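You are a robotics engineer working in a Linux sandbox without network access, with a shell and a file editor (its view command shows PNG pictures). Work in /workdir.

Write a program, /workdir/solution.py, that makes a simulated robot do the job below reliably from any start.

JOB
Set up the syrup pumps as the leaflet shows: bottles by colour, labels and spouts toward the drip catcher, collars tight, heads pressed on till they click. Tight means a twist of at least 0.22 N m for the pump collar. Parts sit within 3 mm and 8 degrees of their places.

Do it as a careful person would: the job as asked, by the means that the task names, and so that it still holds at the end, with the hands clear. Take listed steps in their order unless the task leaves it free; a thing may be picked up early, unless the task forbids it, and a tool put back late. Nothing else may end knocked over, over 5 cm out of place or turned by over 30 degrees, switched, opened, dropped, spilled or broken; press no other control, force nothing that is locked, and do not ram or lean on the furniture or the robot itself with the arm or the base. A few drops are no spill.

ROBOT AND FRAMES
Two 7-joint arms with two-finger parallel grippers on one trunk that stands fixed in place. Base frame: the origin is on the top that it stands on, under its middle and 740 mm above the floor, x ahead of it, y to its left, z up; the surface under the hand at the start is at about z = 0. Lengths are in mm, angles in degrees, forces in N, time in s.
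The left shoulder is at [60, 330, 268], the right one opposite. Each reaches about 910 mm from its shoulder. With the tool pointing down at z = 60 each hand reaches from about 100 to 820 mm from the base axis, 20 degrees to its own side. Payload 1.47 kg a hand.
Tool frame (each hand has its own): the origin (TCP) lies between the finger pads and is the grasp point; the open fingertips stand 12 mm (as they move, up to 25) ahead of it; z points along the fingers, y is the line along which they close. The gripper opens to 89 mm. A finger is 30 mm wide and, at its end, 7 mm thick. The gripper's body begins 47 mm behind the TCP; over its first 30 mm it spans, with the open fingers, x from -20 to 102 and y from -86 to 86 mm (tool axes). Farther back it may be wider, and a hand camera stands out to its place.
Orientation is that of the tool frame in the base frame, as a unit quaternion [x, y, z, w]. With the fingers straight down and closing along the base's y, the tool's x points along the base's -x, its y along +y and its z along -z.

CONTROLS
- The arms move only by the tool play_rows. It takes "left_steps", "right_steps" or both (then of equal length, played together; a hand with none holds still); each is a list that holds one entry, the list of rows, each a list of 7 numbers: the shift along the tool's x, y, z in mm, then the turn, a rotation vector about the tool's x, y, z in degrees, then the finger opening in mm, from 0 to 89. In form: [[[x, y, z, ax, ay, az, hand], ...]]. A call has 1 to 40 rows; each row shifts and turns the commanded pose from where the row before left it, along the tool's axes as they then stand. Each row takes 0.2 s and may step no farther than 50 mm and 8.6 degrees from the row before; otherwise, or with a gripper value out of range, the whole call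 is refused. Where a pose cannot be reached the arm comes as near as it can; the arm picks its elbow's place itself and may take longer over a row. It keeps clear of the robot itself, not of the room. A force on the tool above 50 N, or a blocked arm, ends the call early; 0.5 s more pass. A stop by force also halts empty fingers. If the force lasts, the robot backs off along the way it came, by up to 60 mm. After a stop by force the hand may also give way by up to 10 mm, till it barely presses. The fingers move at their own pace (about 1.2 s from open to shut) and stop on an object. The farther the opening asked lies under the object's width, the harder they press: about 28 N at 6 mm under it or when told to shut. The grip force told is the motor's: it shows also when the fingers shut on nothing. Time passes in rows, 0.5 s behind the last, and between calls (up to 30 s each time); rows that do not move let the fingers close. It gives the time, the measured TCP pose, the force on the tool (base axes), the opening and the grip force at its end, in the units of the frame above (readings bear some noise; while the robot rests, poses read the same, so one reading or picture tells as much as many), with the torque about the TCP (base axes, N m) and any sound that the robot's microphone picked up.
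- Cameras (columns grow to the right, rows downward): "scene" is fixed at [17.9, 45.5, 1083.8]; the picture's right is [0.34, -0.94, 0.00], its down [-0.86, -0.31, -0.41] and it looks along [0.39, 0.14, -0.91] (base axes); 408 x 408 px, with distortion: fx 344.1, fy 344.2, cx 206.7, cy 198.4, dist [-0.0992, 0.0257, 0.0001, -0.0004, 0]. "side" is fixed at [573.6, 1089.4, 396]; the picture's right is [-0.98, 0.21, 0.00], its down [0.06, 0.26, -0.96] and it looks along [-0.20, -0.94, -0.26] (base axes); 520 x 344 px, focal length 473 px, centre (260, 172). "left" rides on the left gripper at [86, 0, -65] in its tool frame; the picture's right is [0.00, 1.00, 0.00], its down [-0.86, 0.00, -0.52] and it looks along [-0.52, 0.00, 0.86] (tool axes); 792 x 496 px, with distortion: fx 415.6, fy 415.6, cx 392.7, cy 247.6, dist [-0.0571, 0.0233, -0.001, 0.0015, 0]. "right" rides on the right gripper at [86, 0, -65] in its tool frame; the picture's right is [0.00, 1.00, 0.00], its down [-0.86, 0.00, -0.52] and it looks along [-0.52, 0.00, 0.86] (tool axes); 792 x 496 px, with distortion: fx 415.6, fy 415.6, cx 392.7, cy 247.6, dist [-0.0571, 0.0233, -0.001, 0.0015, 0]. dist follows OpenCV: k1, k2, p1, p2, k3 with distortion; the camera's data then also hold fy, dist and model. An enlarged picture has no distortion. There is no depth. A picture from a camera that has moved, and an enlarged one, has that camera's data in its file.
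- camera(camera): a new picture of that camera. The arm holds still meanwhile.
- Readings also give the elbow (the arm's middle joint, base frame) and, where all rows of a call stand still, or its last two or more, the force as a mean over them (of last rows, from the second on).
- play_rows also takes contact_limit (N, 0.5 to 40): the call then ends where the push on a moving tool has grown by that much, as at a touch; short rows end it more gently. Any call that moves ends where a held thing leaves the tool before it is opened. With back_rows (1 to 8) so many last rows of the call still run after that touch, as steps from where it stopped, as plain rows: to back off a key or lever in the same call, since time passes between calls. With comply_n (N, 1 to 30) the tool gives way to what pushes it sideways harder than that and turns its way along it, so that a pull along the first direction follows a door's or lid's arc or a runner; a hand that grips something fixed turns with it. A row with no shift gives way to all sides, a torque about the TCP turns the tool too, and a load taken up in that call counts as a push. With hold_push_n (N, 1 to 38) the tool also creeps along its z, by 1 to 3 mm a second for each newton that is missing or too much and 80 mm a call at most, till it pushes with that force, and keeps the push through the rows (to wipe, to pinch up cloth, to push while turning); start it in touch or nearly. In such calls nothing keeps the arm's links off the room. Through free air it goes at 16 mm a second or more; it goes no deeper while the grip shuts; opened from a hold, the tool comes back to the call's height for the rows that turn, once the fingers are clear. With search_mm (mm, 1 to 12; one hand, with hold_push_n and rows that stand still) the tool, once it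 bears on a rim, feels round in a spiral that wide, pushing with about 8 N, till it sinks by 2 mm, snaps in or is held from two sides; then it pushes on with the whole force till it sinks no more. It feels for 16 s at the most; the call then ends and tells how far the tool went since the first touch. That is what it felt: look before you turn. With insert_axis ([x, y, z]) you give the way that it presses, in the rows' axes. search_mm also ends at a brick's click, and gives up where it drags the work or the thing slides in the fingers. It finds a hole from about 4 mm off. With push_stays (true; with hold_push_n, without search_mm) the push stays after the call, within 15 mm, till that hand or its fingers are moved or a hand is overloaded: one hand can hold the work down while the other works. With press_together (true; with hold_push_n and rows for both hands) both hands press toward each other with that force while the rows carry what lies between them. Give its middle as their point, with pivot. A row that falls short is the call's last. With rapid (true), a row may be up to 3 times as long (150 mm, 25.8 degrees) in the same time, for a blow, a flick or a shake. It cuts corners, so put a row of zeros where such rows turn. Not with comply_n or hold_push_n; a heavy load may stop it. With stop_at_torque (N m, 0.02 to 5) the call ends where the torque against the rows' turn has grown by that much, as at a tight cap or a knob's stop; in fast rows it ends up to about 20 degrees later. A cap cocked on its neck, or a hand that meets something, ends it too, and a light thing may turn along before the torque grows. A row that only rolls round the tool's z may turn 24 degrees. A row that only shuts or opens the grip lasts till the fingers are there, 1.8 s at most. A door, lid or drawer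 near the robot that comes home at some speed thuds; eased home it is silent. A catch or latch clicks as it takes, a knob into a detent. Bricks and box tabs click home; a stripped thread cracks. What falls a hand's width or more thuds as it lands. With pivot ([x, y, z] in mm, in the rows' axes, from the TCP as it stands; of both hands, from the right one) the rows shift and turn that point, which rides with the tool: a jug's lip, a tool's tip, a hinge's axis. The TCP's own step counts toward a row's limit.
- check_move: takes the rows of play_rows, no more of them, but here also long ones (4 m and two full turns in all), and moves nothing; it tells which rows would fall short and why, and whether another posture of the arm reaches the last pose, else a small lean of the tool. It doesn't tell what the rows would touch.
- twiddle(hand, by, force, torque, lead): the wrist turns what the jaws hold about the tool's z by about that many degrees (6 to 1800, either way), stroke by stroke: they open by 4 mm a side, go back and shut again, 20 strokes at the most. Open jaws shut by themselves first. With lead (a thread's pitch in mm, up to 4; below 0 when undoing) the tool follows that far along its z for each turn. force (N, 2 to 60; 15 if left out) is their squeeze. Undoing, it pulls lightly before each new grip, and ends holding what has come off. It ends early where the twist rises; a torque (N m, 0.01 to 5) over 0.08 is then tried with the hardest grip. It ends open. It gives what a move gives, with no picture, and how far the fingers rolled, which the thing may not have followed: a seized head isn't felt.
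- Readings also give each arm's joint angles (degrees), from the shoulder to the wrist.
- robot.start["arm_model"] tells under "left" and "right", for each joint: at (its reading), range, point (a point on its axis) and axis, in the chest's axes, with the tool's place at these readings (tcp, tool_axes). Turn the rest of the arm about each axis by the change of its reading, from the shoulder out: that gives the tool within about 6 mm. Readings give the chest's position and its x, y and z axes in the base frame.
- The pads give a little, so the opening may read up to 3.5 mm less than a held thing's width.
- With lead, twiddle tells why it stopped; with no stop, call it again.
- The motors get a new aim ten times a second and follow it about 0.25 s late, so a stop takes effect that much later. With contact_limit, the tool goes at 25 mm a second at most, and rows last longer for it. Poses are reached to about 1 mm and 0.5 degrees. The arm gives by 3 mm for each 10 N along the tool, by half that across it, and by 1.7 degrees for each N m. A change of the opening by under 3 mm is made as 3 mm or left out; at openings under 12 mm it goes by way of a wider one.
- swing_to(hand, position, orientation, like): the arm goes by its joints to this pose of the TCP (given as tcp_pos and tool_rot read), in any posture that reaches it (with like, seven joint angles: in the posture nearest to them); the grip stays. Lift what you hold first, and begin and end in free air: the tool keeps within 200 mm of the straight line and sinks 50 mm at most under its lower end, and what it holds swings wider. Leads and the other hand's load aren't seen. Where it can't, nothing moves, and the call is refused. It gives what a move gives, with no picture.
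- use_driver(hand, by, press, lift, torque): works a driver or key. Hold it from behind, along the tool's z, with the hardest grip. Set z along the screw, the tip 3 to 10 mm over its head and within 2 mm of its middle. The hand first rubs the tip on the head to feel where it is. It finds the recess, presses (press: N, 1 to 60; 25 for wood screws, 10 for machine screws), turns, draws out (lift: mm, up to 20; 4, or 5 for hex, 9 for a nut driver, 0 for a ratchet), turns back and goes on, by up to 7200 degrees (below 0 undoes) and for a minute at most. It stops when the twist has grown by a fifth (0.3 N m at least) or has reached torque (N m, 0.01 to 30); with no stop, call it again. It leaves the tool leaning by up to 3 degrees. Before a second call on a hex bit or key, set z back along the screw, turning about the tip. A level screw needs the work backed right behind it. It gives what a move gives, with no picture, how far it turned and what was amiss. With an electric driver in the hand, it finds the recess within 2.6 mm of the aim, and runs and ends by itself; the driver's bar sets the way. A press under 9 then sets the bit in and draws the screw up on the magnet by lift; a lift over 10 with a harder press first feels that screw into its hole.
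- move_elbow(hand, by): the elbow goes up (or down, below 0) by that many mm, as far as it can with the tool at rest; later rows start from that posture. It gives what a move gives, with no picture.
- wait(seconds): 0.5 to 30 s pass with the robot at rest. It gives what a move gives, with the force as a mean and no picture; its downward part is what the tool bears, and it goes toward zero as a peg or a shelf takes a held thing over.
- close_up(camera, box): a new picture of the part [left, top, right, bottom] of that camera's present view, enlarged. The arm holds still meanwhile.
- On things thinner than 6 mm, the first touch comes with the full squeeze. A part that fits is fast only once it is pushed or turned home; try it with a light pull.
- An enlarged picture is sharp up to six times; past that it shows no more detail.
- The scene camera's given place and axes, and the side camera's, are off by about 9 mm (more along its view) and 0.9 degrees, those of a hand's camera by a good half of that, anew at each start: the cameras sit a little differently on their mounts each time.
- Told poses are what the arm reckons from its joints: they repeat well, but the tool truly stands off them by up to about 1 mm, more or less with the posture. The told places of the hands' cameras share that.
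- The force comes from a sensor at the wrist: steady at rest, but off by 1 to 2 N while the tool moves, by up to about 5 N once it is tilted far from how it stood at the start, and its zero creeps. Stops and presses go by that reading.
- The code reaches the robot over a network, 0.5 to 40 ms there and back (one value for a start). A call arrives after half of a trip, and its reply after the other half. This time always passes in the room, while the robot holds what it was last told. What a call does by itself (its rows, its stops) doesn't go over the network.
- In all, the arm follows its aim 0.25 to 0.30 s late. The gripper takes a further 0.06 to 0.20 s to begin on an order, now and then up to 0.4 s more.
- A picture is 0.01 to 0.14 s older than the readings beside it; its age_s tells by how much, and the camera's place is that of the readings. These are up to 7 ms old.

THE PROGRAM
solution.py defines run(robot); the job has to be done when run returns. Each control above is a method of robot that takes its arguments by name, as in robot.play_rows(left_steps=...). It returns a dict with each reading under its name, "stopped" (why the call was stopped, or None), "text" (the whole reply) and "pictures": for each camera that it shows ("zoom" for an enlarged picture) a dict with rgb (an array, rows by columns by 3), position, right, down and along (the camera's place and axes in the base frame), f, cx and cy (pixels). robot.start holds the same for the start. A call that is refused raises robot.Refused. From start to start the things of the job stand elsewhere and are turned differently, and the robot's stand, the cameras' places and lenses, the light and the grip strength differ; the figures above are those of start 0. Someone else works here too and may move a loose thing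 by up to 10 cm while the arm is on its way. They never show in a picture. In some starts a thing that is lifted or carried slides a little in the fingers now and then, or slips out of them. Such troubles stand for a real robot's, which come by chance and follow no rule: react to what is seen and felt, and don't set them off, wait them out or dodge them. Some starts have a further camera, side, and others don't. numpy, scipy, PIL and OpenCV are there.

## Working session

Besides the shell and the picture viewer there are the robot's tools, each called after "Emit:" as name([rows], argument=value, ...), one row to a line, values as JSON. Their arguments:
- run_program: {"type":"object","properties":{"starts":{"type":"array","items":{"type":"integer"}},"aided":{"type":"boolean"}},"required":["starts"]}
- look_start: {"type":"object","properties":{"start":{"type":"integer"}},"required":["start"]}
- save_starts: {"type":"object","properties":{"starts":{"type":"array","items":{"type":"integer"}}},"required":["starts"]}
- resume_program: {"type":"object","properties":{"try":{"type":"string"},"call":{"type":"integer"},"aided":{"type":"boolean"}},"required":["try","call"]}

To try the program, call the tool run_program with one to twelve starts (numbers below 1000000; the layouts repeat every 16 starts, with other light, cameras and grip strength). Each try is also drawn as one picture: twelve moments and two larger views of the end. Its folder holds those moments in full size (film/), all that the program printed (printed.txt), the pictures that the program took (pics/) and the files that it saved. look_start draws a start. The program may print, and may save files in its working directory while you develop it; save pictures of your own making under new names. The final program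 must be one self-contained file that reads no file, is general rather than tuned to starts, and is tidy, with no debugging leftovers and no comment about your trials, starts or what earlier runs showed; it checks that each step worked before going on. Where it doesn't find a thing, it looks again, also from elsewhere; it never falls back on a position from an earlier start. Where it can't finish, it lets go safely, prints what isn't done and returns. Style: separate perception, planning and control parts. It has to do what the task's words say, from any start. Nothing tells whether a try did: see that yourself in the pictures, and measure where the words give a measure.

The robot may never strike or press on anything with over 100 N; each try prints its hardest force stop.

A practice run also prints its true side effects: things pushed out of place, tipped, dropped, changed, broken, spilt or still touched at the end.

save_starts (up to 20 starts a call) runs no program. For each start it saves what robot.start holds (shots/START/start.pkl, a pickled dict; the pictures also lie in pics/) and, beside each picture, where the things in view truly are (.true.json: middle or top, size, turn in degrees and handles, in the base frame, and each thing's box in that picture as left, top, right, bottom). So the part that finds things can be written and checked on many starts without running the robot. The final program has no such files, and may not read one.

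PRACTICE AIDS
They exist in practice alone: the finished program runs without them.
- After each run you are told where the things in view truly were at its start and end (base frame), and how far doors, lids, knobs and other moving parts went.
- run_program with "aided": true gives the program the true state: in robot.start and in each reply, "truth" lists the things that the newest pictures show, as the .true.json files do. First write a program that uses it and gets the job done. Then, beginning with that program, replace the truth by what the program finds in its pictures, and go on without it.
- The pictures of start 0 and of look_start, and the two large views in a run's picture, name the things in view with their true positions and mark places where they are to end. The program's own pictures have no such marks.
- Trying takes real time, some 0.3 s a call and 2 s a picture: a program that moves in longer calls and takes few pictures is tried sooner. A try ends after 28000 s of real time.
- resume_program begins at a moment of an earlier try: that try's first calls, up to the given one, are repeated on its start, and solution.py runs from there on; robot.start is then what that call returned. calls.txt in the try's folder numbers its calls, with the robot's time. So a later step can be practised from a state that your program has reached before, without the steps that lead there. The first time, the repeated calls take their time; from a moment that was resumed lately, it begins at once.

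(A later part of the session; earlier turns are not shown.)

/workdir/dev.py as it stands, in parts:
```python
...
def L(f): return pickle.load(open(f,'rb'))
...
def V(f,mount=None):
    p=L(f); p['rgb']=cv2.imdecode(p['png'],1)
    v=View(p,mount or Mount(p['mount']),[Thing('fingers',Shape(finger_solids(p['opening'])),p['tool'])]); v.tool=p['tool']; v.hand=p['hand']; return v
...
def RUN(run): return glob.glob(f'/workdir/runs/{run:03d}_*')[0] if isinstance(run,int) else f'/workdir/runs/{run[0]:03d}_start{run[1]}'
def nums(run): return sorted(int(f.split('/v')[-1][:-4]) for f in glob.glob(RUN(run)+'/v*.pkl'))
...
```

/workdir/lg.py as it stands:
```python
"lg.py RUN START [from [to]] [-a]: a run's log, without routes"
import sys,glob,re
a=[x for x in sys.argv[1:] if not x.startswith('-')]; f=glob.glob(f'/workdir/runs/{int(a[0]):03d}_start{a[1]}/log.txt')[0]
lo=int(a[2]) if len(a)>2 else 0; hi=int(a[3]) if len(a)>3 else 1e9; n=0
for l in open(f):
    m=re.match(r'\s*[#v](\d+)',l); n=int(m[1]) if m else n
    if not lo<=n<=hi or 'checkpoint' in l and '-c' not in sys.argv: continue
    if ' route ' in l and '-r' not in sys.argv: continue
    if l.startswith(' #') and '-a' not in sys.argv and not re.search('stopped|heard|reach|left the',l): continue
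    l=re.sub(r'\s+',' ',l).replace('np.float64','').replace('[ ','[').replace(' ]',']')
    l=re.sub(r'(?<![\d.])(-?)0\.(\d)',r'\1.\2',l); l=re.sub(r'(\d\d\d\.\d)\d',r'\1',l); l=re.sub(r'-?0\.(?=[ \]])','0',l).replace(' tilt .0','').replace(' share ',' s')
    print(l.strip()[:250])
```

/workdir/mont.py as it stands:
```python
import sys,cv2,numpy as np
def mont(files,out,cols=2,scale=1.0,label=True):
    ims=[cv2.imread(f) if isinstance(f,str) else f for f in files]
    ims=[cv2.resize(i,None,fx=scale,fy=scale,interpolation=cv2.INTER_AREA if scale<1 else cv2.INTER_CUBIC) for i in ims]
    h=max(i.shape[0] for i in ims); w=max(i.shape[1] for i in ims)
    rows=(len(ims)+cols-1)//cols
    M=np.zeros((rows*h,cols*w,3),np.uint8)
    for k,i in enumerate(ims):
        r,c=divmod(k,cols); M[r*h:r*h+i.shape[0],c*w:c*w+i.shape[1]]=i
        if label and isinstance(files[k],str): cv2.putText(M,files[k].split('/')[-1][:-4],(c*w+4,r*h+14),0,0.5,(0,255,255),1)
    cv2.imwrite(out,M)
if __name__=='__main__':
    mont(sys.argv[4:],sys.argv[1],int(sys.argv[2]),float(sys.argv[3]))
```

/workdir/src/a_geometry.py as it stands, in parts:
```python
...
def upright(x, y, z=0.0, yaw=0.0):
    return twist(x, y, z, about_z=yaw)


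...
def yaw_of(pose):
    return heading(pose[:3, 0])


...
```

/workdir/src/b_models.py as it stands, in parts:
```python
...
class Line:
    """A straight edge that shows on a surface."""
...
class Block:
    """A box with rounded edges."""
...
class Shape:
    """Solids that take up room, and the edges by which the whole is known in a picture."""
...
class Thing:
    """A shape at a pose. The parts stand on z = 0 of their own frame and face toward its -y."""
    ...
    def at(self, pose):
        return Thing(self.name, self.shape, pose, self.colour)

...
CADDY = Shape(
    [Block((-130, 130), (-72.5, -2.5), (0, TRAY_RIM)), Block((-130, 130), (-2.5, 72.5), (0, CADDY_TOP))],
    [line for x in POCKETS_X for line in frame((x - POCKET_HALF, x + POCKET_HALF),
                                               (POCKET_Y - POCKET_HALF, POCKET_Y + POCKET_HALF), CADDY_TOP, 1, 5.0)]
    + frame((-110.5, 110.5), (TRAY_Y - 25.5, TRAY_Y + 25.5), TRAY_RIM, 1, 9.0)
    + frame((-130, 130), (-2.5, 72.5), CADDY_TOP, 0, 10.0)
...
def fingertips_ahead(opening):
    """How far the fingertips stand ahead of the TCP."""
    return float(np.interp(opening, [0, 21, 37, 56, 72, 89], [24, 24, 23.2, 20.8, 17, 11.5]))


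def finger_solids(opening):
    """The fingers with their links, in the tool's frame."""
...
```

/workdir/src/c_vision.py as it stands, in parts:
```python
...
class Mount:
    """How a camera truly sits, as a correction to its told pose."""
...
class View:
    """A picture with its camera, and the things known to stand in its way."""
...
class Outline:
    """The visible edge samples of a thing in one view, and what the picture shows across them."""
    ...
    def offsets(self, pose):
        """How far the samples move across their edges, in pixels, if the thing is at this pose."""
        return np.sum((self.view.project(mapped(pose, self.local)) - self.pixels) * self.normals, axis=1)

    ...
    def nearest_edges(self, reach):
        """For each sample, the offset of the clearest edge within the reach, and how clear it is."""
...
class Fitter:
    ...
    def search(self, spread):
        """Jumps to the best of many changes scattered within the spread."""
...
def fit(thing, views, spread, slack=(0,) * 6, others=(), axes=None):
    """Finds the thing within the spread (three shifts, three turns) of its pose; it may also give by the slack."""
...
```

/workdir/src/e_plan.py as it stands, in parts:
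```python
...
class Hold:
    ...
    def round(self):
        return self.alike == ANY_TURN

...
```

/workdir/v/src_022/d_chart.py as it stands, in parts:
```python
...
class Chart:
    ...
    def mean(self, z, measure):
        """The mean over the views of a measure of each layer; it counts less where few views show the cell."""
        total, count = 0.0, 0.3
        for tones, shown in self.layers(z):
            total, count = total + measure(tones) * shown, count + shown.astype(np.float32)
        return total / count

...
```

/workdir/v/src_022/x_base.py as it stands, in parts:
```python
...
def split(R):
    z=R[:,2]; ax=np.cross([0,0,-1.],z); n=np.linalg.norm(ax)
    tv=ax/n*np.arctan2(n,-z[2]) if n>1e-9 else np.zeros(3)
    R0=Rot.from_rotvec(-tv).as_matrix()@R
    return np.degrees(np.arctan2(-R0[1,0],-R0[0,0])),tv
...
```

```bash
cd /workdir; python3 lg.py 26 16 347 412 -a
```

```text
v347 catcher (.77 .24 .31)
v347 catcher (.77 .24 .31)
v347 station [[280.6 253.8 0] yaw -29.04 s.62 n 1897]
v347 rack (.78 .39 .45 .40 .56)
v347 bodies (.75 .78 .80)
v347 bodies (.11 .13 .13)
v347 bottle (.68 .76 .76 .00 .20)
v347 head (.93 .82 .72 .00 .00)
v347 collar (.88 .94 .87 .33 .35)
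v347 spring (.89 .83 .78 .00 .00)
v347 stock (<body [582. 368. 17.] 22> <body [642. 392. 17.] 22> <body [702. 416. 17.] 22> <bottleorange [326. 447. 0] 32> <bottlered [449. 520 0] 22> <bottlegreen [547. 491. 0] -15> <head [306. 16. 0] -122> <head [220 -107. 0] 137> <head [201. -267. 
v347 label orange {0: -.02, 90: -.12, 180: -.11, 270: 1.22}
v347 label red {0: 2.25, 180: -.2, 270: .07}
v347 label green {0: -.03, 180: -.1, 270: 1.41}
v347 step (install bottle)
v348 plan <bottlegreen [547. 491. 0] -105> left t-90 l0 [0 0 96.] 1 11.39
#350 470s l 13r at [547.7 491.4 171.3] F[-.7 -.3 -.3] T[.03 -.1 .02] op 70.0/.1 J[10, 13, -31, 112, 8, 56, -39]
v351 sight bottle [[550.4 490.9 0] yaw -107.3 s.62 n 165] [-.42 3.5 0 0 0 -2.38]
#352 472s l 2r at [551.4 490.1 151.1] F[-.6 -.2 -.4] T[.02 -.08 .02] op 70.0/.1 J[10, 16, -30, 113, 9, 54, -42]
#353 476s l 14r {'contact_limit': 6} at [550.6 490.2 95.5] F[-.5 -.5 -.2] T[.07 -.08 .02] op 70.0/.0 J[8, 21, -28, 116, 13, 46, -45]
#354 477s l 1r at [550.7 490.2 95.8] F[-.6 -.6 .6] T[.05 -.1 .03] op 51.6/26.3 J[8, 21, -28, 116, 13, 46, -45]
#355 478s l 4r at [551. 489.9 141.1] F[-.3 -.5 -1.] T[.06 -.05 .02] op 51.6/26.5 J[9, 16, -29, 114, 10, 52, -42]
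v356 in hand bottle [[548.7 491.1 45.09] yaw -107.2 tilt .7 s.54 n 98] [-.05 -.7 .04 .12 -.61 -.1] (((548.0 491.0 109.0) -105.0 0 (45.00 173.0)))
v356 slid bottle [[547.5 491.2 40.3] yaw -107.1 tilt .5 s.60 n 104] [-2.33 -.27 4.81 .23 .15 -.21]
#358 483s l 20r at [296.9 282.2 142.2] F[-.4 -.6 -.8] T[.09 -.07 .02] op 51.6/25.4 J[12, -43, 0, 167, -1, 56, 73]
v359 in hand bottle [[294.6 281.4 45.98] yaw -29.25 tilt .5 s.62 n 98] [-.41 -.2 .06 -.01 .4 -.05] (((296.0 281.0 110.0) -27.00 1 (46.00 174.0)))
v359 slid bottle [[294.5 281.0 42.84] yaw -29.12 tilt .3 s.75 n 104] [-.62 -.22 3.2 -.12 .23 -.19]
v359 sight caddy [[282.8 254.6 0] yaw -28.70 s.65 n 181] [1.53 1.82 0 0 0 .35]
#360 485s l 2r at [299.6 283.8 138.2] F[-.6 -.5 -.8] T[.08 -.09 .02] op 51.2/25.2 J[12, -42, -1, 167, -1, 54, 73]
#361 488s l 11r {'contact_limit': 4} at [299.6 284.6 106.4] F[-1.5 .1 .5] T[.12 -.12 -.01] op 50.4/23.5 J[12, -37, -1, 171, -1, 46, 73]
v361 lowered [-.47 .7 -2.64 -.04 .04 -.1] [-1.5 .1 .5]
#362 488s l 1r at [299.7 283.7 106.2] F[-.8 -.4 -.1] T[.05 -.12 .02] op 60.4/.1 J[12, -37, -1, 171, -1, 46, 73]
#363 490s l 7r at [299.4 283.9 166.3] F[-.7 -.3 -.1] T[.04 -.1 .02] op 60.4/.0 J[11, -45, 0, 164, -1, 60, 72]
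v364 sight bottle [[297.5 282.7 7.31] yaw -28.26 s.75 n 155] [-.55 -.82 -2.69 0 0 .43]
v364 placed bottle 1 (((298.0 283.0 74.00) -29.00 0 (10.00 138.0)))
v364 step (install bottle)
v365 plan <bottlered [449. 520 0] 22> left t180 l0 [0 0 96.] None 29.44
#367 507s l 15r at [449.4 520.3 170.8] F[-.7 -.4 -.3] T[.06 -.12 .02] op 70.4/.1 J[7, -3, -33, 130, -3, 53, -2]
v368 sight bottle [[451.9 520.6 0] yaw 18.93 s.64 n 181] [2.72 0 0 0 0 -3.]
#369 508s l 2r at [452.3 521.2 151.1] F[-.6 -.4 .1] T[.06 -.1 .02] op 70.4/.0 J[7, -1, -33, 131, -1, 49, -7]
#370 511s l 14r {'contact_limit': 6} at [452.3 520.4 96.4] F[-.7 -.4 -.1] T[.04 -.11 .02] op 70.4/.1 J[6, 6, -32, 134, 5, 40, -10]
#371 513s l 1r at [452.3 520.4 96.6] F[-.8 -.6 .5] T[.03 -.11 .02] op 51.2/24.7 J[6, 6, -32, 134, 5, 40, -10]
#372 514s l 4r at [452.7 521.4 141.6] F[-.8 -.6 -.6] T[.08 -.12 .01] op 51.2/24.9 J[7, 0, -33, 132, 0, 48, -7]
v373 in hand bottle [[449.8 521.0 44.83] yaw 18.99 tilt .9 s.65 n 99] [.06 -.49 .09 .23 -.8 -.05] (((450.0 520.0 109.0) 22.00 0 (45.00 173.0)))
v373 slid bottle [[449.6 521.1 41.09] yaw 19.34 tilt .5 s.72 n 106] [-1.29 -.28 3.81 .42 0 -.41]
#375 521s l 31r at [300.5 -175.2 143.3] F[-.7 -.4 -.5] T[.05 -.11 .02] op 51.2/24.2 J[54, 22, 11, 104, -4, 54, -22]
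v376 in hand bottle [[300.7 -174.6 46.06] yaw -89.80 tilt .5 s.63 n 99] [-.48 -.12 .11 -.06 .33 -.02] (((301.0 -173.0 111.0) -87.00 1 (47.00 176.0)))
v376 slid bottle [[300.7 -174.4 43.37] yaw -89.49 tilt .4 s.79 n 104] [-.5 -.04 2.8 -.03 .13 -.32]
#377 525s l 12r {'contact_limit': 4} at [300 -176.5 96.2] F[-.9 -.5 -.2] T[.05 -.1 .03] op 50.8/23.9 J[57, 26, 9, 106, -4, 48, -23] {'stopped': 'row 12: touch'}
#378 526s l 1r at [300 -176.5 96.2] F[-.7 -.2 -.1] T[.01 -.11 .02] op 59.6/.1 J[57, 26, 9, 106, -4, 48, -23]
#379 528s l 6r at [300.4 -176.2 156.6] F[-.6 -.3 .1] T[.03 -.09 .02] op 59.6/.0 J[56, 21, 10, 103, -4, 56, -23]
v379 step (install bottle)
v380 plan <bottlered [300 -175. 0] -90> left t0 l12 [3. 0 95.] 0 20.46
#382 534s l 25r at [299.9 -177.9 170.7] F[-.5 -.2 -.1] T[.04 -.09 0] op 69.6/.0 J[80, 31, -18, 85, 4, 77, 153]
v383 sight bottle [[299.4 -172.8 0] yaw -93.09 s.73 n 183] [-2.12 -.58 0 0 0 -3.09]
#384 536s l 2r at [299.2 -175.5 150.2] F[-.6 -.2 .2] T[.03 -.1 .01] op 69.6/.0 J[80, 31, -17, 88, 3, 73, 150]
#385 539s l 14r {'contact_limit': 6} at [299.7 -175.6 95.7] F[-.5 -.5 -.1] T[.07 -.09 .01] op 69.6/.0 J[80, 34, -16, 91, 4, 66, 150]
#386 540s l 1r at [299.7 -175.6 95.7] F[-.8 -.3 .4] T[.06 -.15 0] op 52.0/27.8 J[80, 34, -16, 91, 4, 66, 150]
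#387 542s l 4r at [299.4 -176.2 141.2] F[-.4 -.1 -.8] T[.04 -.08 .01] op 52.0/27.4 J[80, 31, -16, 88, 3, 72, 151]
v388 in hand bottle [[297.8 -175.4 45.18] yaw -92.96 tilt .7 s.62 n 103] [-.12 -.64 .04 .16 -.68 -.06] (((300.0 -175.0 110.0) -89.00 0 (46.00 174.0)))
v388 slid bottle [[297.7 -175.2 41.63] yaw -92.72 tilt .4 s.83 n 107] [-1.51 -.49 3.36 .38 -.07 -.26]
#390 549s l 31r at [224.3 323.1 146.8] F[-.6 -.3 -.8] T[.03 -.09 .01] op 51.6/27.5 J[10, -54, -1, 170, -5, 75, 162]
v391 in hand bottle [[221.8 323.8 47.19] yaw -29.20 tilt .4 s.77 n 109] [.38 -.08 0 .02 .2 -.08] (((224.0 324.0 114.0) -26.00 1 (50.00 179.0)))
v391 sight caddy [[281.0 254.8 0] yaw -28.73 s.70 n 80] [-.12 1.13 0 0 0 .32]
#392 550s l 3r at [224.3 324. 139.7] F[-.6 -.3 -.3] T[.03 -.1 .01] op 51.6/27.6 J[9, -53, -1, 171, -5, 74, 162]
#393 552s l 11r {'contact_limit': 4} at [223.8 324.2 127.4] F[-1. -.5 -.7] T[.04 -.09 0] op 50.4/23.7 J[9, -53, -1, 173, -5, 71, 162] {'stopped': 'row 6: touch'}
v393 lowered [-.34 .52 18.15 .09 -.27 -.06] [-1. -.5 -.7]
#394 570s l 12r {'hold_push_n': 8, 'insert_axis': [-.2013405093935696, -.00755086933034553, .9794922070386748], 'search_mm': 3} at [222.7 322. 106.7] F[.1 4.6 9.] T[.44 .12 -.07] op 50.0/23.1 J[8, -51, 3, 176, -4, 66, 161] {'the left tool went since 
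#395 572s l 1r {'contact_limit': 4} at [223.8 323.1 106.1] F[-.7 -.3 0] T[.07 -.05 .01] op 50.0/23.4 J[7, -49, 2, 175, -4, 65, 160] {'stopped': 'row 1: touch'}
v395 lowered [-.52 -.84 -3.13 -.13 .14 -.03] [-.7 -.3 0]
#396 573s l 1r at [224. 323.1 106.1] F[-.5 -.3 -.1] T[.03 -.08 .01] op 60.0/.0 J[7, -49, 2, 175, -4, 65, 160]
#397 575s l 6r at [223.6 323. 165.7] F[-.5 -.2 -.1] T[.02 -.08 .01] op 60.0/.1 J[6, -55, 2, 167, -3, 79, 159]
v398 sight bottle [[221.7 323.7 7.79] yaw -28.79 s.87 n 145] [-.15 -.61 -2.21 0 0 -.06]
v398 placed bottle 0 (((223.0 324.0 74.00) -29.00 0 (10.00 138.0)))
v398 step (install bottle)
v399 plan <bottleorange [326. 447. 0] -58> left t180 l0 [0 0 96.] 2 3.70
#401 582s l 30r at [326.5 446. 170.6] F[-.5 -.3 0] T[.04 -.08 .02] op 70.0/.0 J[47, -69, -58, 151, -53, 85, -35]
v402 sight bottle [[326.3 444.5 0] yaw -61.06 s.61 n 172] [2.24 -.7 0 0 0 -2.97]
#403 583s l 2r at [325.9 443.7 150.7] F[-.7 -.6 .2] T[.08 -.1 .02] op 70.0/.0 J[47, -69, -62, 154, -56, 83, -37]
#404 587s l 14r {'contact_limit': 6} at [326.3 444.5 96.6] F[-.5 -.1 .1] T[.01 -.08 .02] op 70.0/.0 J[48, -67, -72, 157, -65, 76, -36]
#405 588s l 1r at [326.4 444.4 96.6] F[-.7 -.4 .3] T[.01 -.09 .02] op 51.2/25.3 J[48, -67, -72, 157, -65, 76, -36]
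#406 590s l 5r at [326.2 443.9 141.] F[-.6 -.5 -.4] T[.06 -.1 .01] op 50.0/22.5 J[47, -69, -64, 154, -58, 82, -37]
v407 in hand bottle [[325.2 445.2 44.34] yaw -61.00 tilt .3 s.49 n 98] [-.25 -.16 -.07 .01 -.22 -.02] (((325.0 445.0 83.00) -61.00 0 (19.00 147.0)))
v407 slid bottle [[324.9 445.6 41.47] yaw -60.88 tilt .9 s.59 n 105] [.1 -.14 2.81 0 -.81 -.14]
#409 592s l 14r at [372.9 280.3 263.6] F[-.5 -.1 .3] T[0 -.07 .02] op 41.2/.0 J[61, -45, -40, 139, -28, 79, 1] {'stopped': 'row 9: the held thing left the tool', 'heard': 'thud'}
v409 SETBACK the left arm was stopped: stopped in row 9 (left hand): the held thing left the tool; the commanded pose is now the measured one
#410 595s l 10r at [372.7 279.6 393.] F[-.7 -.3 0] T[.04 -.11 .02] op 41.2/.0 J[64, -40, -34, 117, -22, 97, -1]
#412 600s l 23r at [527.9 289.4 349.9] F[-.7 -.2 .1] T[.02 -.1 .01] op 88.8/.1 J[34, -5, -29, 103, 1, 78, 135]
```

```bash
cd /workdir; for s in 16 17 18 26; do echo == $s; grep -h "calibrated\|SETBACK\|slid \|END" runs/026_start$s/log.txt | grep -v "slid bottle\|slid catcher" | cut -c1-190; done; python3 lg.py 26 17 | grep -n "50\b.*force\|limit\|above" | head -0; grep -n "stopped" runs/026_start17/log.txt | grep -v "touch\|torque asked" | cut -c1-420
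```

```text
== 16
  v77 calibrated [-5.32 -4.23  2.56  0.03  0.46 -0.36] [[281.65 254.36  -2.33] yaw -28.75 tilt 0.0 share 0.96 n 1811] 6
  v92 SETBACK the caddy is not where it was
  v165 calibrated [-4.58 -4.05  2.55  0.08  0.34 -0.11] [[281.53 254.41  -2.47] yaw -29.00 tilt 0.0 share 0.94 n 1811] 6
  v179 SETBACK the left arm was stopped: stopped in row 5 (left hand): the held thing left the tool; the commanded pose is now the measured one
  v246 calibrated [-5.37 -4.12  2.23  0.04  0.45 -0.39] [[281.57 254.33  -2.08] yaw -28.70 tilt 0.0 share 0.95 n 1811] 6
  v292 SETBACK the bottle does not go in
  v409 SETBACK the left arm was stopped: stopped in row 9 (left hand): the held thing left the tool; the commanded pose is now the measured one
  v513 SETBACK no bottle is to be seen within reach
  v610 SETBACK no bottle is to be seen within reach
  v613 END 19
== 17
  v77 calibrated [ 1.72 -7.81  9.97 -0.28  0.07 -0.43] [[423.94  92.01  -0.66] yaw -140.21 tilt 0.0 share 0.97 n 1758] 6
  v273 SETBACK the fingers did not close on the collar
  v388 SETBACK the fingers met something beside the spring
  v574 END 0
== 18
  v78 calibrated [ 0.8   2.83 -4.69 -0.21  0.19 -0.03] [[218.97 241.74  -2.33] yaw -123.40 tilt 0.0 share 0.95 n 1758] 6
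  v111 SETBACK the caddy is not where it was
  v184 calibrated [ 0.23  4.56 -6.13 -0.04  0.28 -0.24] [[219.06 241.89  -0.95] yaw -123.16 tilt 0.0 share 0.94 n 1758] 6
  v434 SETBACK the fingers did not close on the spring
  v548 SETBACK the left arm has no clear way
  v617 SETBACK the left arm has no clear way
  v686 slid head [[293.05 294.55 203.68] yaw -122.60 tilt 0.3 share 0.72 n 110] [ 0.83  0.01 -1.45 -0.04 -0.3  -0.29]
  v739 END 0
== 26
  v78 calibrated [-4.4  -5.06 -5.89 -0.08 -0.7  -0.06] [[376.07 131.94  -0.23] yaw -33.41 tilt 0.0 share 0.96 n 1817] 6
  v273 slid collar [[112.98  17.15  59.38] yaw 0.02 tilt 0.6 share 0.66 n 109] [-0.3   0.5  -0.28 -0.04 -0.44  0.01]
  v415 slid head [[  51.34 -179.54   48.82] yaw 178.14 tilt 3.7 share 0.67 n 104] [-0.09  0.49  0.82 -0.17  3.79  0.13]
  v418 SETBACK the left arm has no clear way
  v491 slid head [[  53.05 -176.16   49.5 ] yaw 179.81 tilt 1.7 share 0.74 n 104] [-0.12  0.57  0.33 -0.1   1.76  0.05]
  v495 slid head [[ 169.37 -131.28   47.34] yaw -89.98 tilt 0.1 share 0.66 n 104] [-0.04  0.03  0.03 -0.    0.13 -0.  ]
  v530 END 0
575: #569 1190s l 2r  at [378.2  11.9 221.3] F[0.2 0.4 0.5] T[ 0.    0.09 -0.02] op 0.0/22.1 J[26, -4, 18, 122, 1, 61, -1] {'stopped': 'row 2: passed its limit at 50 N (the readings are from after the stop)', 'heard': 'snap'}
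```

```bash
cd /workdir; cat src/b_models.py
```

```text
# =============================================================================
# Models of the things
# =============================================================================
# An edge sample is a row of seven numbers: a point, the direction across the
# edge toward its outside, and a sign: 1 if the outside is the brighter side,
# -1 if it is the darker one, 0 if it may be either.

def samples(points, outward, sign):
    points = np.atleast_2d(points)
    return np.c_[points, np.broadcast_to(outward, points.shape), np.full(len(points), sign)]


def between(start, end, step):
    count = max(1, int(length(np.subtract(end, start)) / step))
    return np.asarray(start) + np.outer((np.arange(count) + 0.5) / count, np.subtract(end, start))


def spokes(count):
    angles = np.arange(count) * 2 * np.pi / count
    return np.c_[np.cos(angles), np.sin(angles), np.zeros(count)]


class Line:
    """A straight edge that shows on a surface."""

    def __init__(self, start, end, outward, sign=0, step=6.0):
        self.points, self.sign = between(start, end, step), sign
        self.outward = np.asarray(outward, float)
        self.along = unit(np.subtract(end, start))

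    def edges(self, eye):
        across = unit(np.cross(self.along, eye - self.points))
        return samples(self.points, across * np.sign(across @ self.outward)[:, None], self.sign)


class Ring:
    """A level circle that shows on a surface."""

    def __init__(self, radius, z, sign=0, count=36):
        self.outward, self.sign = spokes(count), sign
        self.points = self.outward * radius + UP * z

    def edges(self, eye):
        across = unit(np.cross(np.cross(UP, self.outward), eye - self.points))
        side = np.sign(np.sum(across * self.outward, axis=1))
        return samples(self.points, across * side[:, None], self.sign)


def frame(xs, ys, z, sign=0, step=6.0):
    """The four lines of a level rectangle: low y, high y, low x, high x."""
    lines = [Line((xs[0] + 2, y, z), (xs[1] - 2, y, z), (0, out, 0), sign, step)
             for y, out in zip(ys, (-1, 1))]
    return lines + [Line((x, ys[0] + 2, z), (x, ys[1] - 2, z), (out, 0, 0), sign, min(step, 5.0))
                    for x, out in zip(xs, (-1, 1))]


class Block:
    """A box with rounded edges."""

    def __init__(self, xs, ys, zs, bevel=0.0, sign=0, step=4.0):
        low, high = np.array([xs, ys, zs], float).T
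        self.middle, self.half = (low + high) / 2, (high - low) / 2 - bevel
        self.bevel, self.sign, self.step = bevel, sign, step

    def distance(self, points):
        over = np.abs(points - self.middle) - self.half
        return length(np.maximum(over, 0), axis=-1) + np.minimum(over.max(-1), 0) - self.bevel

    def surface(self, step):
        axes = [spaced(-half, half, step) for half in self.half + 0.7 * self.bevel]
        points = lattice(*axes)
        return points[(np.abs(points) >= np.abs(points).max(0) - 1e-6).any(1)] + self.middle

    def edges(self, eye):
        """The outline as seen from the eye."""
        found = [np.zeros((0, 7))]
        for axis, first, second in itertools.product(range(3), (-1, 1), (-1, 1)):
            along, one, other = np.roll(np.eye(3), -axis, axis=0) * [[1], [first], [second]]
            middle = self.middle + (one + other) * self.half
            points = between(middle - along * self.half, middle + along * self.half, self.step)
            sight = eye - middle
            if (sight @ one > 0) != (sight @ other > 0):
                across = unit(np.cross(along, sight))
                across *= np.sign(across @ (one + other))
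                found.append(samples(points + across * self.bevel, across, self.sign))
        return np.vstack(found)


class Lathe:
    """A solid of revolution about z. Its profile lists (radius, z) from the bottom up."""

    def __init__(self, profile, sign=0, step=2.0):
        self.profile = np.array([(0, profile[0][1]), *profile, (0, profile[-1][1])], float)
        self.sign, self.step = sign, step
        self.sides = np.diff(self.profile, axis=0)
        self.normals = unit(self.sides[:, ::-1] * [1, -1])

    def distance(self, points):
        radius, z = length(points[..., :2], axis=-1), points[..., 2]
        offset = np.stack([radius, z], -1)[..., None, :] - self.profile[:-1]
        share = np.clip(np.sum(offset * self.sides, -1) / np.sum(self.sides ** 2, -1), 0, 1)
        gap = length(offset - share[..., None] * self.sides, axis=-1).min(-1)
        inside = radius < np.interp(z, self.profile[:, 1], self.profile[:, 0], left=0, right=0)
        return np.where(inside, -gap, gap)

    def surface(self, step):
        corners = self.profile[1:-1]
        rings = [*corners, *(point for pair in itertools.pairwise(corners)
                             if length(pair[1] - pair[0]) > step for point in between(*pair, step))]
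        return np.vstack([spokes(max(6, int(7 * radius / step))) * radius + UP * z for radius, z in rings])

    def edges(self, eye):
        """The outline as seen from the eye: parts of the rims, and lines down the sides."""
        found = [np.zeros((0, 7))]
        for (radius, z), below, above in zip(self.profile[1:-1], self.normals, self.normals[1:]):
            if below[0] * above[1] - below[1] * above[0] <= 0:
                continue
            rim = Ring(radius, z, count=max(16, int(6.3 * radius / self.step)))
            sight = eye - rim.points
            faces = [rim.outward * normal[0] + UP * normal[1] for normal in (below, above)]
            turned = (np.sum(faces[0] * sight, 1) > 0) != (np.sum(faces[1] * sight, 1) > 0)
            across = unit(np.cross(np.cross(UP, rim.outward), sight))
            across *= np.sign(np.sum(across * (faces[0] + faces[1]), 1))[:, None]
            found.append(samples(rim.points, across, self.sign)[turned])
        for start, end, normal in zip(self.profile, self.profile[1:], self.normals):
            if end[1] - start[1] < 1.5 * self.step:
                continue
            cosine = (start[0] - normal[1] / normal[0] * (eye[2] - start[1])) / max(length(eye[:2]), 1e-6)
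            if abs(cosine) < 1:
                for side in (-1, 1):
                    spoke = direction(heading(eye) + side * np.degrees(np.arccos(cosine)))
                    points = between(spoke * start[0] + UP * start[1], spoke * end[0] + UP * end[1], self.step)
                    found.append(samples(points, spoke * normal[0] + UP * normal[1], self.sign))
        return np.vstack(found)


class Posed:
    """A solid or a shape, set at a pose within another shape."""

    def __init__(self, inner, pose):
        self.inner, self.pose, self.back = inner, pose, inverse(pose)

    def distance(self, points):
        return self.inner.distance(mapped(self.back, points))

    def surface(self, step):
        return mapped(self.pose, self.inner.surface(step))

    def edges(self, eye):
        edges = self.inner.edges(mapped(self.back, eye))
        return np.c_[mapped(self.pose, edges[:, :3]), edges[:, 3:6] @ self.pose[:3, :3].T, edges[:, 6]]


class Shape:
    """Solids that take up room, and the edges by which the whole is known in a picture."""

    def __init__(self, solids, marks=(), outlined=True):
        self.solids = list(solids)
        self.features = list(marks) + (self.solids if outlined else [])
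        self.points = self.surface(12.0)
        self.middle = (self.points.min(0) + self.points.max(0)) / 2
        self.radius = length(self.points - self.middle, axis=1).max()
        self.height = self.points[:, 2].max()

    def distance(self, points):
        return np.min([solid.distance(points) for solid in self.solids], axis=0)

    def surface(self, step):
        return np.vstack([solid.surface(step) for solid in self.solids])

    def edges(self, eye):
        return np.vstack([feature.edges(eye) for feature in self.features])


@dataclass(eq=False)
class Thing:
    """A shape at a pose. The parts stand on z = 0 of their own frame and face toward its -y."""
    name: str
    shape: Shape
    pose: np.ndarray
    colour: str = ""

    def at(self, pose):
        return Thing(self.name, self.shape, pose, self.colour)

    def distance(self, points):
        return self.shape.distance(mapped(inverse(self.pose), points))

    @property
    def middle(self):
        return mapped(self.pose, self.shape.middle)

    @property
    def points(self):
        return mapped(self.pose, self.shape.points)


POCKETS_X, POCKET_Y, POCKET_HALF, POCKET_FLOOR, CADDY_TOP = (-85.0, 0.0, 85.0), 32.5, 25.5, 10.0, 34.0
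TRAY_Y, TRAY_FLOOR, TRAY_RIM = -37.5, 8.0, 14.0
LEAFLET_COLOURS = ("red", "green", "orange")

CADDY = Shape(
    [Block((-130, 130), (-72.5, -2.5), (0, TRAY_RIM)), Block((-130, 130), (-2.5, 72.5), (0, CADDY_TOP))],
    [line for x in POCKETS_X for line in frame((x - POCKET_HALF, x + POCKET_HALF),
                                               (POCKET_Y - POCKET_HALF, POCKET_Y + POCKET_HALF), CADDY_TOP, 1, 5.0)]
    + frame((-110.5, 110.5), (TRAY_Y - 25.5, TRAY_Y + 25.5), TRAY_RIM, 1, 9.0)
    + frame((-130, 130), (-2.5, 72.5), CADDY_TOP, 0, 10.0)
    + frame((-130, 130), (-72.5, -2.5), TRAY_RIM, 0, 10.0)[::2]
    + frame((-130, 130), (-72.5, -2.5), TRAY_RIM, 0, 10.0)[3:],
    outlined=False)

SLOT_PITCH, CATCHER_TOP = 210 / 26, 16.6
SLOTS_X = (np.arange(26) - 12.5) * SLOT_PITCH
CATCHER_PAN = Block((-110, 110), (-25, 25), (0, CATCHER_TOP), 1.0, step=8.0)
CATCHER_GRID = frame((-105, 105), (-20, 20), CATCHER_TOP, 0, 8.0)
CATCHER = Shape(
    [CATCHER_PAN],
    CATCHER_GRID
    + [Line((x + side * 1.6, -13, CATCHER_TOP), (x + side * 1.6, 13, CATCHER_TOP), (side, 0, 0), 1, 12.0)
       for x in SLOTS_X for side in (-1, 1)]
    + [Line((x - 1, side * 15.2, CATCHER_TOP), (x + 1, side * 15.2, CATCHER_TOP), (0, side, 0), 1)
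       for x in SLOTS_X for side in (-1, 1)],
    outlined=False)

SHOULDER_Z, NECK_Z = 106.0, 128.0
BOTTLE = Shape([Block((-25, 25), (-25, 25), (0, SHOULDER_Z), 4.5),
                Lathe([(14, SHOULDER_Z), (14, NECK_Z - 0.5), (13.5, NECK_Z)])],
               [Ring(10.2, NECK_Z - 0.3, 1)])

FLANGE_Z, RACK_TOP = 111.0, 128.0
BODY = Shape([Lathe([(3.1, 0), (3.1, 66), (9.4, 76), (9.4, FLANGE_Z), (13.5, FLANGE_Z), (13.5, 113),
                     (7.5, 113), (7.5, 126), (5, 128), (5, 161.5), (3.7, 163)])])

COLLAR = Shape([Lathe([(18.4, 0), (18.4, 19), (17.8, 19.6)], sign=1)], [Ring(8.2, 19.4, 1)])

SPRING = Shape([Lathe([(10.2, 0.5), (10.2, 23)], step=1.5)])

HEAD = Shape([Lathe([(12, 0), (12, 19.5), (16, 19.5), (16, 25), (14, 27)], sign=1),
              Block((-4.5, 4.5), (-56, -12), (17.2, 24.4), 1.0, sign=1, step=2.5)])

RACK_X = (-65.0, 0.0, 65.0)
RACK = Shape([Block((-112, 112), (-42, 42), (0, 10)), Block((-112, 112), (-22, 22), (0, RACK_TOP))],
             frame((-112, 112), (-22, 22), RACK_TOP), outlined=False)

LEAFLET_SLANT = twist(z=5, about_x=60)
LEAFLET = Shape([Posed(Block((-210, 210), (0, 300), (-4, 0)), LEAFLET_SLANT), Block((-210, 210), (0, 150), (0, 4)),
                 Block((-210, 210), (146, 156), (0, 260))],
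                [Posed(line, LEAFLET_SLANT) for line in np.delete(frame((-210, 210), (0, 300), 0, -1), 1)],
                outlined=False)

WALL = Shape([Block((-900, 900), (190, 214), (0, 900))])

JAR = Shape([Lathe([(50, 0), (50, 200)], step=6.0)])


def fingertips_ahead(opening):
    """How far the fingertips stand ahead of the TCP."""
    return float(np.interp(opening, [0, 21, 37, 56, 72, 89], [24, 24, 23.2, 20.8, 17, 11.5]))


def finger_solids(opening):
    """The fingers with their links, in the tool's frame."""
    tip, inner = fingertips_ahead(opening), opening / 2
    link_y, link_z = np.interp(opening, [10, 56, 89], [57, 77, 87]), np.interp(opening, [10, 56, 89], [-42, -55, -67])
    pieces = [((-15, 15), (inner, inner + 7), (tip - 40, tip)),
              ((-11, 11), (inner + 7, inner + 13), (tip - 40, tip - 9)),
              ((-18, 18), (inner + 3, inner + 19), (tip - 52, tip - 36)),
              ((-15, 15), (inner + 10, link_y - 14), (link_z - 10, (link_z + tip - 38) / 2 + 6)),
              ((-15, 15), (link_y - 20, link_y), (link_z - 22, link_z + 10))]
    return [Block(xs, sorted(side * np.array(ys)), zs) for xs, ys, zs in pieces for side in (-1, 1)]


PALM = [Block((-21, 21), (-52, 52), (-80, -47)), Block((-38, 38), (-52, 52), (-150, -80), 8.0),
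        Lathe([(48, -300), (48, -150)])]
CAMERA_MOUNT = [Block((66, 104), (-17, 17), (-86, -47)), Block((38, 80), (-7, 7), (-135, -86))]


POST = Shape([Lathe([(50, 0), (50, 45)]), Lathe([(38, 45), (38, 90)]), Block((-108, 75), (-27, 27), (88, 112), 3.0)])
MAST = Shape([Block((-17, 17), (-17, 17), (0, 700), 8.0)])
ARM_FOOT = Shape([Lathe([(65, 0), (65, 12)]), Lathe([(50, 12), (50, 330)])])
KEPT_FROM_OWN_FOOT = Shape([Lathe([(62, 0), (62, 330)])])
KEPT_FROM_OTHER_ARM = Shape([Lathe([(62, 0), (62, 90), (105, 105), (105, 200), (120, 210), (120, 420), (90, 600)])])
```

```bash
cd /workdir; cat src/a_geometry.py | sed -n 1,91p; cat > x/f1.py <<'E'
import sys; sys.path.insert(0,'/workdir')
from dev import *
run=(26,17); ns=[n for n in nums(run) if n<81]
vs=[V(f'{RUN(run)}/v{n:03d}.pkl') for n in ns]
print([(n,v.rgb.shape[:2],L(f'{RUN(run)}/v{n:03d}.pkl')['opening']) for n,v in zip(ns,vs)])
full=[v for v in vs if v.dist.any()]
med=np.mean([v.rgb for v in full],0)
v=full[0]; v.mount=vs[-1].mount
im=(255*(med[...,::-1]/255)**.5).astype(np.uint8)
im=cv2.resize(im,None,fx=2,fy=2,interpolation=cv2.INTER_CUBIC)
t=Thing('f',Shape(finger_solids(88.9)[:4]),v.tool); v.in_the_way=[]
o=Outline(v,t)
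for u in o.pixels: cv2.circle(im,tuple(((u+.5)*2-.5).round().astype(int)),2,(0,0,255),-1)
cv2.imwrite('v/m.png',im[400:])
E
python3 x/f1.py
```

```text
"""Sets up the syrup station as its leaflet shows.

The parts of this file: geometry, models of the things, perception, planning,
control, and the job itself. Lengths are in mm, angles in degrees, forces in N.
A pose is a 4 x 4 matrix.
"""
import collections
import itertools
from dataclasses import dataclass, field, replace
from functools import cached_property

import cv2
import numpy as np
from scipy import ndimage
from scipy.optimize import least_squares
from scipy.spatial.transform import Rotation
from scipy.stats import qmc


# =============================================================================
# Geometry
# =============================================================================

UP = np.array([0.0, 0.0, 1.0])
inverse = np.linalg.inv
length = np.linalg.norm


def unit(vectors):
    vectors = np.asarray(vectors, float)
    return vectors / np.maximum(length(vectors, axis=-1, keepdims=True), 1e-9)


def twist(x=0.0, y=0.0, z=0.0, about_x=0.0, about_y=0.0, about_z=0.0):
    """The pose of a shift and a rotation vector."""
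    pose = np.eye(4)
    pose[:3, :3] = cv2.Rodrigues(np.radians([about_x, about_y, about_z], dtype=float))[0]
    pose[:3, 3] = x, y, z
    return pose


def untwist(pose):
    """The shift and the rotation vector of a pose."""
    return np.r_[pose[:3, 3], Rotation.from_matrix(pose[:3, :3]).as_rotvec(degrees=True)]


def upright(x, y, z=0.0, yaw=0.0):
    return twist(x, y, z, about_z=yaw)


def raised(pose, by):
    return twist(z=by) @ pose


def mapped(pose, points):
    return np.asarray(points, float) @ pose[:3, :3].T + pose[:3, 3]


def heading(vector):
    return np.degrees(np.arctan2(vector[1], vector[0]))


def direction(yaw):
    return np.array([np.cos(np.radians(yaw)), np.sin(np.radians(yaw)), 0.0])


def yaw_of(pose):
    return heading(pose[:3, 0])


def tilt_of(pose):
    return np.degrees(np.arccos(np.clip(pose[2, 2], -1.0, 1.0)))


def wrapped(angle, period=360.0):
    return (angle + period / 2) % period - period / 2


def apart(first, second):
    """The level distance between two poses."""
    return length(first[:2, 3] - second[:2, 3])


def lattice(*axes):
    """All combinations of the values on the axes, one to a row."""
    return np.stack(np.meshgrid(*axes, indexing="ij"), -1).reshape(-1, len(axes)).astype(float)


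def spaced(low, high, step):
    return np.linspace(low, high, int(np.ceil(abs(high - low) / step)) + 1)

[(10, (496, 792), 88.8), (13, (496, 792), 88.8), (16, (496, 792), 88.8), (19, (496, 792), 88.8), (22, (496, 792), 88.8), (25, (496, 792), 88.8), (28, (496, 792), 88.8), (31, (496, 792), 88.8), (34, (496, 792), 88.8), (37, (496, 792), 88.8), (40, (496, 792), 88.8), (47, (496, 792), 88.8), (50, (496, 792), 88.8), (53, (496, 792), 88.8), (56, (496, 792), 88.8), (59, (496, 792), 88.8), (62, (498, 792), 88.8), (65, (498, 792), 88.8), (68, (498, 792), 88.8), (71, (498, 792), 88.8), (74, (498, 792), 88.8), (77, (498, 792), 88.8), (80, (498, 792), 88.8)]
```

View /workdir/v/m.png

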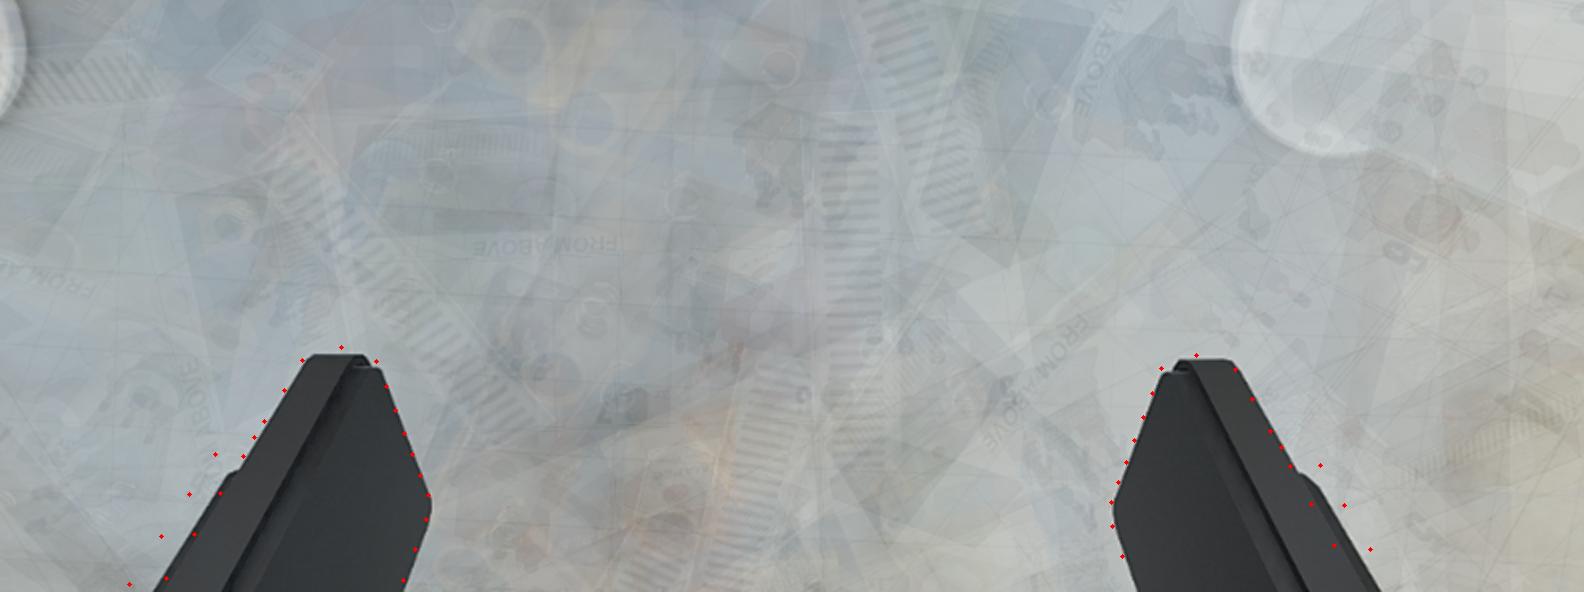

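```bash
cd /workdir; cat > x/f2.py <<'E'
"recalibrate with caddy z fixed; measure finger lines"
import sys; sys.path.insert(0,'/workdir')
from dev import *
import re
def cal(mount, views, caddy, zsig):
    guess = np.r_[mount.error, caddy.pose[:2, 3], 0.0, yaw_of(caddy.pose)]
    expected = np.array([6, 6, 8, 1, 1, 1, 1e4, 1e4, zsig, 1e4])
    pairs=[(v,fit(caddy,[v],(4,4,4,0,0,.7),(0,0,0,1.5,1.5,0)).pose) for v in views]
    for reach in (1.5, 2.5, 1.5):
        outlines = [Outline(view, caddy.at(pose)) for view, pose in pairs]
        edges = [outline.nearest_edges(reach) for outline in outlines]
        def misses(values):
            mount.error = values[:6]
            pose = upright(*values[6:])
            return np.concatenate([(outline.offsets(pose) - offsets) * clear for outline, (offsets, clear) in zip(outlines, edges)] + [values / expected])
        guess = least_squares(misses, guess, loss="soft_l1", f_scale=0.3).x
        mount.error = guess[:6]
        pairs = [(view, upright(*guess[6:])) for view, _ in pairs]
    return guess
out={}
runs=[(19,s) for s in (0,2,9,13)]+[(20,s) for s in (1,3,4,5,6,7,8,10,11,12,14,15)]+[(26,s) for s in (16,17,18,26)]
for run in runs:
    d=RUN(run); l=[l for l in open(d+'/log.txt') if 'calibrated' in l][0]
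    last=int(re.search(r'v(\d+)',l)[1]); err=np.array(l.split('[')[1].split(']')[0].split(),float)
    pos=np.array(l.split('[[')[1].split(']')[0].split(),float); yaw=float(re.search(r'yaw (\S+)',l)[1]); k=int(l.split()[-1]) if l.split()[-1].isdigit() else 6
    m=Mount(err.copy()); ns=[n for n in nums(run) if n<=last]
    vs=[V(f'{d}/v{n:03d}.pkl',m) for n in ns]
    caddy=Thing('caddy',CADDY,upright(*pos[:2],0,yaw))
    zoom=[v for v in vs if not v.dist.any()][-k:]; full=[v for v in vs if v.dist.any()]
    g=cal(m,zoom,caddy,.001)
    print(run,len(zoom),err.round(2),pos[2],'->',g.round(2).tolist(),flush=True)
    p=L(f'{d}/v{ns[0]:03d}.pkl'); p['rgb']=np.mean([v.rgb for v in full],0); del p['png']
    out[run]=dict(pic=p,err=err,g=g,ops=[L(f'{d}/v{n:03d}.pkl')['opening'] for n in ns],last=last,k=k)
pickle.dump(out,open('/workdir/v/fcal.pkl','wb'))
E
time python3 x/f2.py
```

```text
(19, 0) 6 [-1.4 -0.8  4.5  0.4 -0.5 -0.5] -0.87 -> [-1.36, -0.47, 3.72, 0.36, -0.45, -0.52, 281.92, 254.14, -0.0, -28.85]
(19, 2) 5 [ 1.4  1.8 -0.2 -0.4  0.1 -0.2] -0.63 -> [1.41, 2.14, -0.77, -0.43, 0.14, -0.23, 219.78, 240.8, -0.0, -123.18]
(19, 9) 6 [ 3.  -3.1 -9.4 -0.2  0.3  0. ] -0.97 -> [3.29, -2.41, -10.33, -0.12, 0.29, -0.01, 287.14, 169.36, -0.0, -56.05]
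(19, 13) 5 [-0.9  3.7 -7.1  0.3  0.2 -0.9] -0.7 -> [-0.93, 4.24, -7.73, 0.39, 0.21, -0.89, 471.89, 135.13, -0.0, 41.08]
(20, 1) 5 [ 0.6  3.6 -2.5  0.1  0.2 -0.5] -2.62 -> [0.59, 5.85, -4.96, 0.32, 0.2, -0.55, 424.65, 92.46, -0.0, -140.1]
(20, 3) 6 [-0.4  1.2  8.4 -0.2  0.3  0.3] -0.96 -> [-0.43, 1.66, 7.6, -0.15, 0.34, 0.36, 444.44, 182.48, -0.0, -156.23]
(20, 4) 6 [-3.7 -1.6  0.6 -0.7  0.5 -0.9] -0.58 -> [-3.66, -1.18, 0.08, -0.63, 0.46, -0.91, 365.89, 233.58, -0.0, -4.67]
(20, 5) 6 [-1.2  4.  -5.6 -0.3  0.9 -0.1] -0.46 -> [-1.2, 4.27, -6.01, -0.31, 0.86, -0.13, 394.58, 207.2, -0.0, -138.22]
(20, 6) 6 [ 0.8 -0.  -0.8  0.1 -0.1 -0.5] -0.87 -> [0.93, 0.23, -1.55, 0.13, -0.15, -0.52, 382.39, 278.39, -0.0, -49.37]
(20, 7) 6 [0. 0. 0. 0. 0. 0.] 0.0 -> [0.57, 1.03, 13.42, 0.65, 0.26, -0.16, 379.26, 198.67, 0.0, -119.03]
(20, 8) 6 [ 1.1  1.7 -3.5 -0.3  0.6  0. ] -0.25 -> [1.08, 1.79, -3.67, -0.29, 0.62, 0.02, 358.85, 339.34, -0.0, -56.05]
(20, 10) 6 [0. 0. 0. 0. 0. 0.] 0.0 -> [2.43, 0.97, -13.25, -0.58, 0.29, -0.13, 377.32, 130.69, -0.0, -33.24]
(20, 11) 6 [ 1.4  1.7 -6.5 -0.1 -0.2  0.1] -0.6 -> [1.2, 2.18, -7.19, -0.11, -0.22, 0.06, 359.57, 251.39, -0.0, 14.03]
(20, 12) 6 [ 6.6 -0.3  5.6  0.1 -0.4 -0. ] -0.67 -> [6.57, -0.04, 5.06, 0.09, -0.37, -0.06, 412.39, 175.48, -0.0, -33.06]
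(20, 14) 6 [-1.1  3.6  5.4 -0.  -0.3  0. ] -0.57 -> [-1.11, 3.78, 4.91, -0.04, -0.32, 0.05, 416.19, 182.17, -0.0, 149.07]
(20, 15) 6 [ 1.5  2.2  0.4  0.   0.2 -0.2] -1.26 -> [1.54, 2.82, -0.67, 0.05, 0.16, -0.24, 456.74, 171.93, -0.0, 125.16]
(26, 16) 6 [-5.3 -4.2  2.6  0.   0.5 -0.4] -2.33 -> [-5.4, -3.18, 0.68, 0.03, 0.48, -0.42, 281.66, 254.33, -0.0, -28.68]
(26, 17) 6 [ 1.7 -7.8 10.  -0.3  0.1 -0.4] -0.66 -> [1.79, -7.39, 9.36, -0.26, 0.06, -0.38, 423.94, 92.02, -0.0, -140.28]
(26, 18) 6 [ 0.8  2.8 -4.7 -0.2  0.2 -0. ] -2.33 -> [0.94, 3.67, -6.91, -0.25, 0.16, -0.04, 219.14, 241.86, -0.0, -123.39]
(26, 26) 6 [-4.4 -5.1 -5.9 -0.1 -0.7 -0.1] -0.23 -> [-4.4, -4.99, -6.07, -0.08, -0.7, -0.07, 376.07, 131.94, -0.0, -33.4]
real	0m26.212s
user	0m46.929s
sys	0m0.899s
```

```bash
cd /workdir; cat > x/f3.py <<'E'
import sys; sys.path.insert(0,'/workdir')
from dev import *
D=L('v/fcal.pkl')
def lines(op):
    i=op/2; t=fingertips_ahead(op); out=[]
    for s in (-1,1):
        out+=[Line((14.3,s*(i+3),t-.7),(14.3,s*(i+6.2),t-.7),(0,0,1),1,.5),   # tip's top
              Line((11,s*i,t-.7),(-11,s*i,t-.7),(0,-s,0),1,2),   # pad's tip edge
              Line((-15,s*i,t-4),(-15,s*i,t-11),(0,-s,0),1,1),   # pad's far edge
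              Line((15,s*(i+7),t-2),(15,s*(i+7),t-9),(0,s,0),1,1)]
    return out
np.set_printoptions(precision=2)
R=[]
for run,d in D.items():
  for name,e in (('z0',d['g'][:6]),):
    p=d['pic']; v=View(p,Mount(e.copy())); r=[]
    for ln in lines(88.9):
        t=Thing('f',Shape([Block((0,1),(0,1),(0,1))],[ln],False),p['tool'])
        o=Outline(v,t)
        if not len(o): r.append(np.nan); continue
        off,cl=o.nearest_edges(9); r.append(np.median(off)/4)
    print(run,np.array(r),np.unique(d['ops'])); R.append(r)
print(np.nanmean(R,0),np.nanstd(R,0))
E
time python3 x/f3.py
```

```text
(19, 0) [ 0.28 -0.76 -0.84  1.02  0.31  0.07 -0.06  0.3 ] [88.9]
(19, 2) [ 0.48 -0.97 -1.15  1.5   0.33  0.81  0.71 -0.35] [88.8]
(19, 9) [ 0.74 -0.32 -0.68  0.97  0.76  0.19 -0.14  0.43] [88.7]
(19, 13) [-0.6  -1.28 -0.75  0.96 -0.29  0.08  0.38 -0.22] [88.7]
(20, 1) [-0.81 -0.55  0.09 -0.09 -0.18 -0.5  -0.38  0.32] [88.8]
(20, 3) [ 0.42  0.71  0.5  -0.29  0.32 -0.94 -1.06  1.41] [88.7]
(20, 4) [ 0.62  0.23 -0.    0.34  0.87 -0.53 -1.    1.43] [88.9]
(20, 5) [ 0.14  0.21  0.16 -0.09  0.09 -0.34 -0.32  0.48] [88.7]
(20, 6) [ 0.48  0.55  0.34 -0.13  0.67 -0.61 -0.92  1.22] [88.8]
(20, 7) [ 0.76 -0.16 -0.55  1.03  0.87  0.17 -0.28  0.85] [88.8]
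(20, 8) [ 0.26 -0.71 -0.76  0.95  0.14  0.48  0.44 -0.19] [88.7]
(20, 10) [ 0.07 -0.23 -0.18  0.31  0.12 -0.05 -0.12  0.23] [88.8]
(20, 11) [ 0.53 -0.1  -0.28  0.6   0.35 -0.6  -0.62  1.07] [88.8]
(20, 12) [ 0.38 -0.69 -0.76  1.12  0.83  0.18 -0.26  0.54] [88.7]
(20, 14) [ 1.23  0.06 -0.57  1.05  1.15  0.19 -0.45  1.05] [88.8]
(20, 15) [-0.29 -0.11  0.21 -0.03  0.12 -0.29 -0.33  0.46] [88.7]
(26, 16) [ 0.96 -0.27 -0.63  1.19  1.11  0.25 -0.35  0.98] [88.8]
(26, 17) [-0.3   0.2   0.5  -0.35  0.01 -0.24 -0.21  0.45] [88.8]
(26, 18) [ 1.45  0.03 -0.61  1.18  1.03 -0.49 -0.78  1.51] [88.8]
(26, 26) [ 0.06  0.38  0.34 -0.21 -0.08 -0.47 -0.36  0.68] [88.9]
[ 0.34 -0.19 -0.28  0.55  0.43 -0.13 -0.31  0.63] [0.55 0.51 0.5  0.59 0.44 0.42 0.44 0.54]
real	0m1.128s
user	0m1.104s
sys	0m0.220s
```

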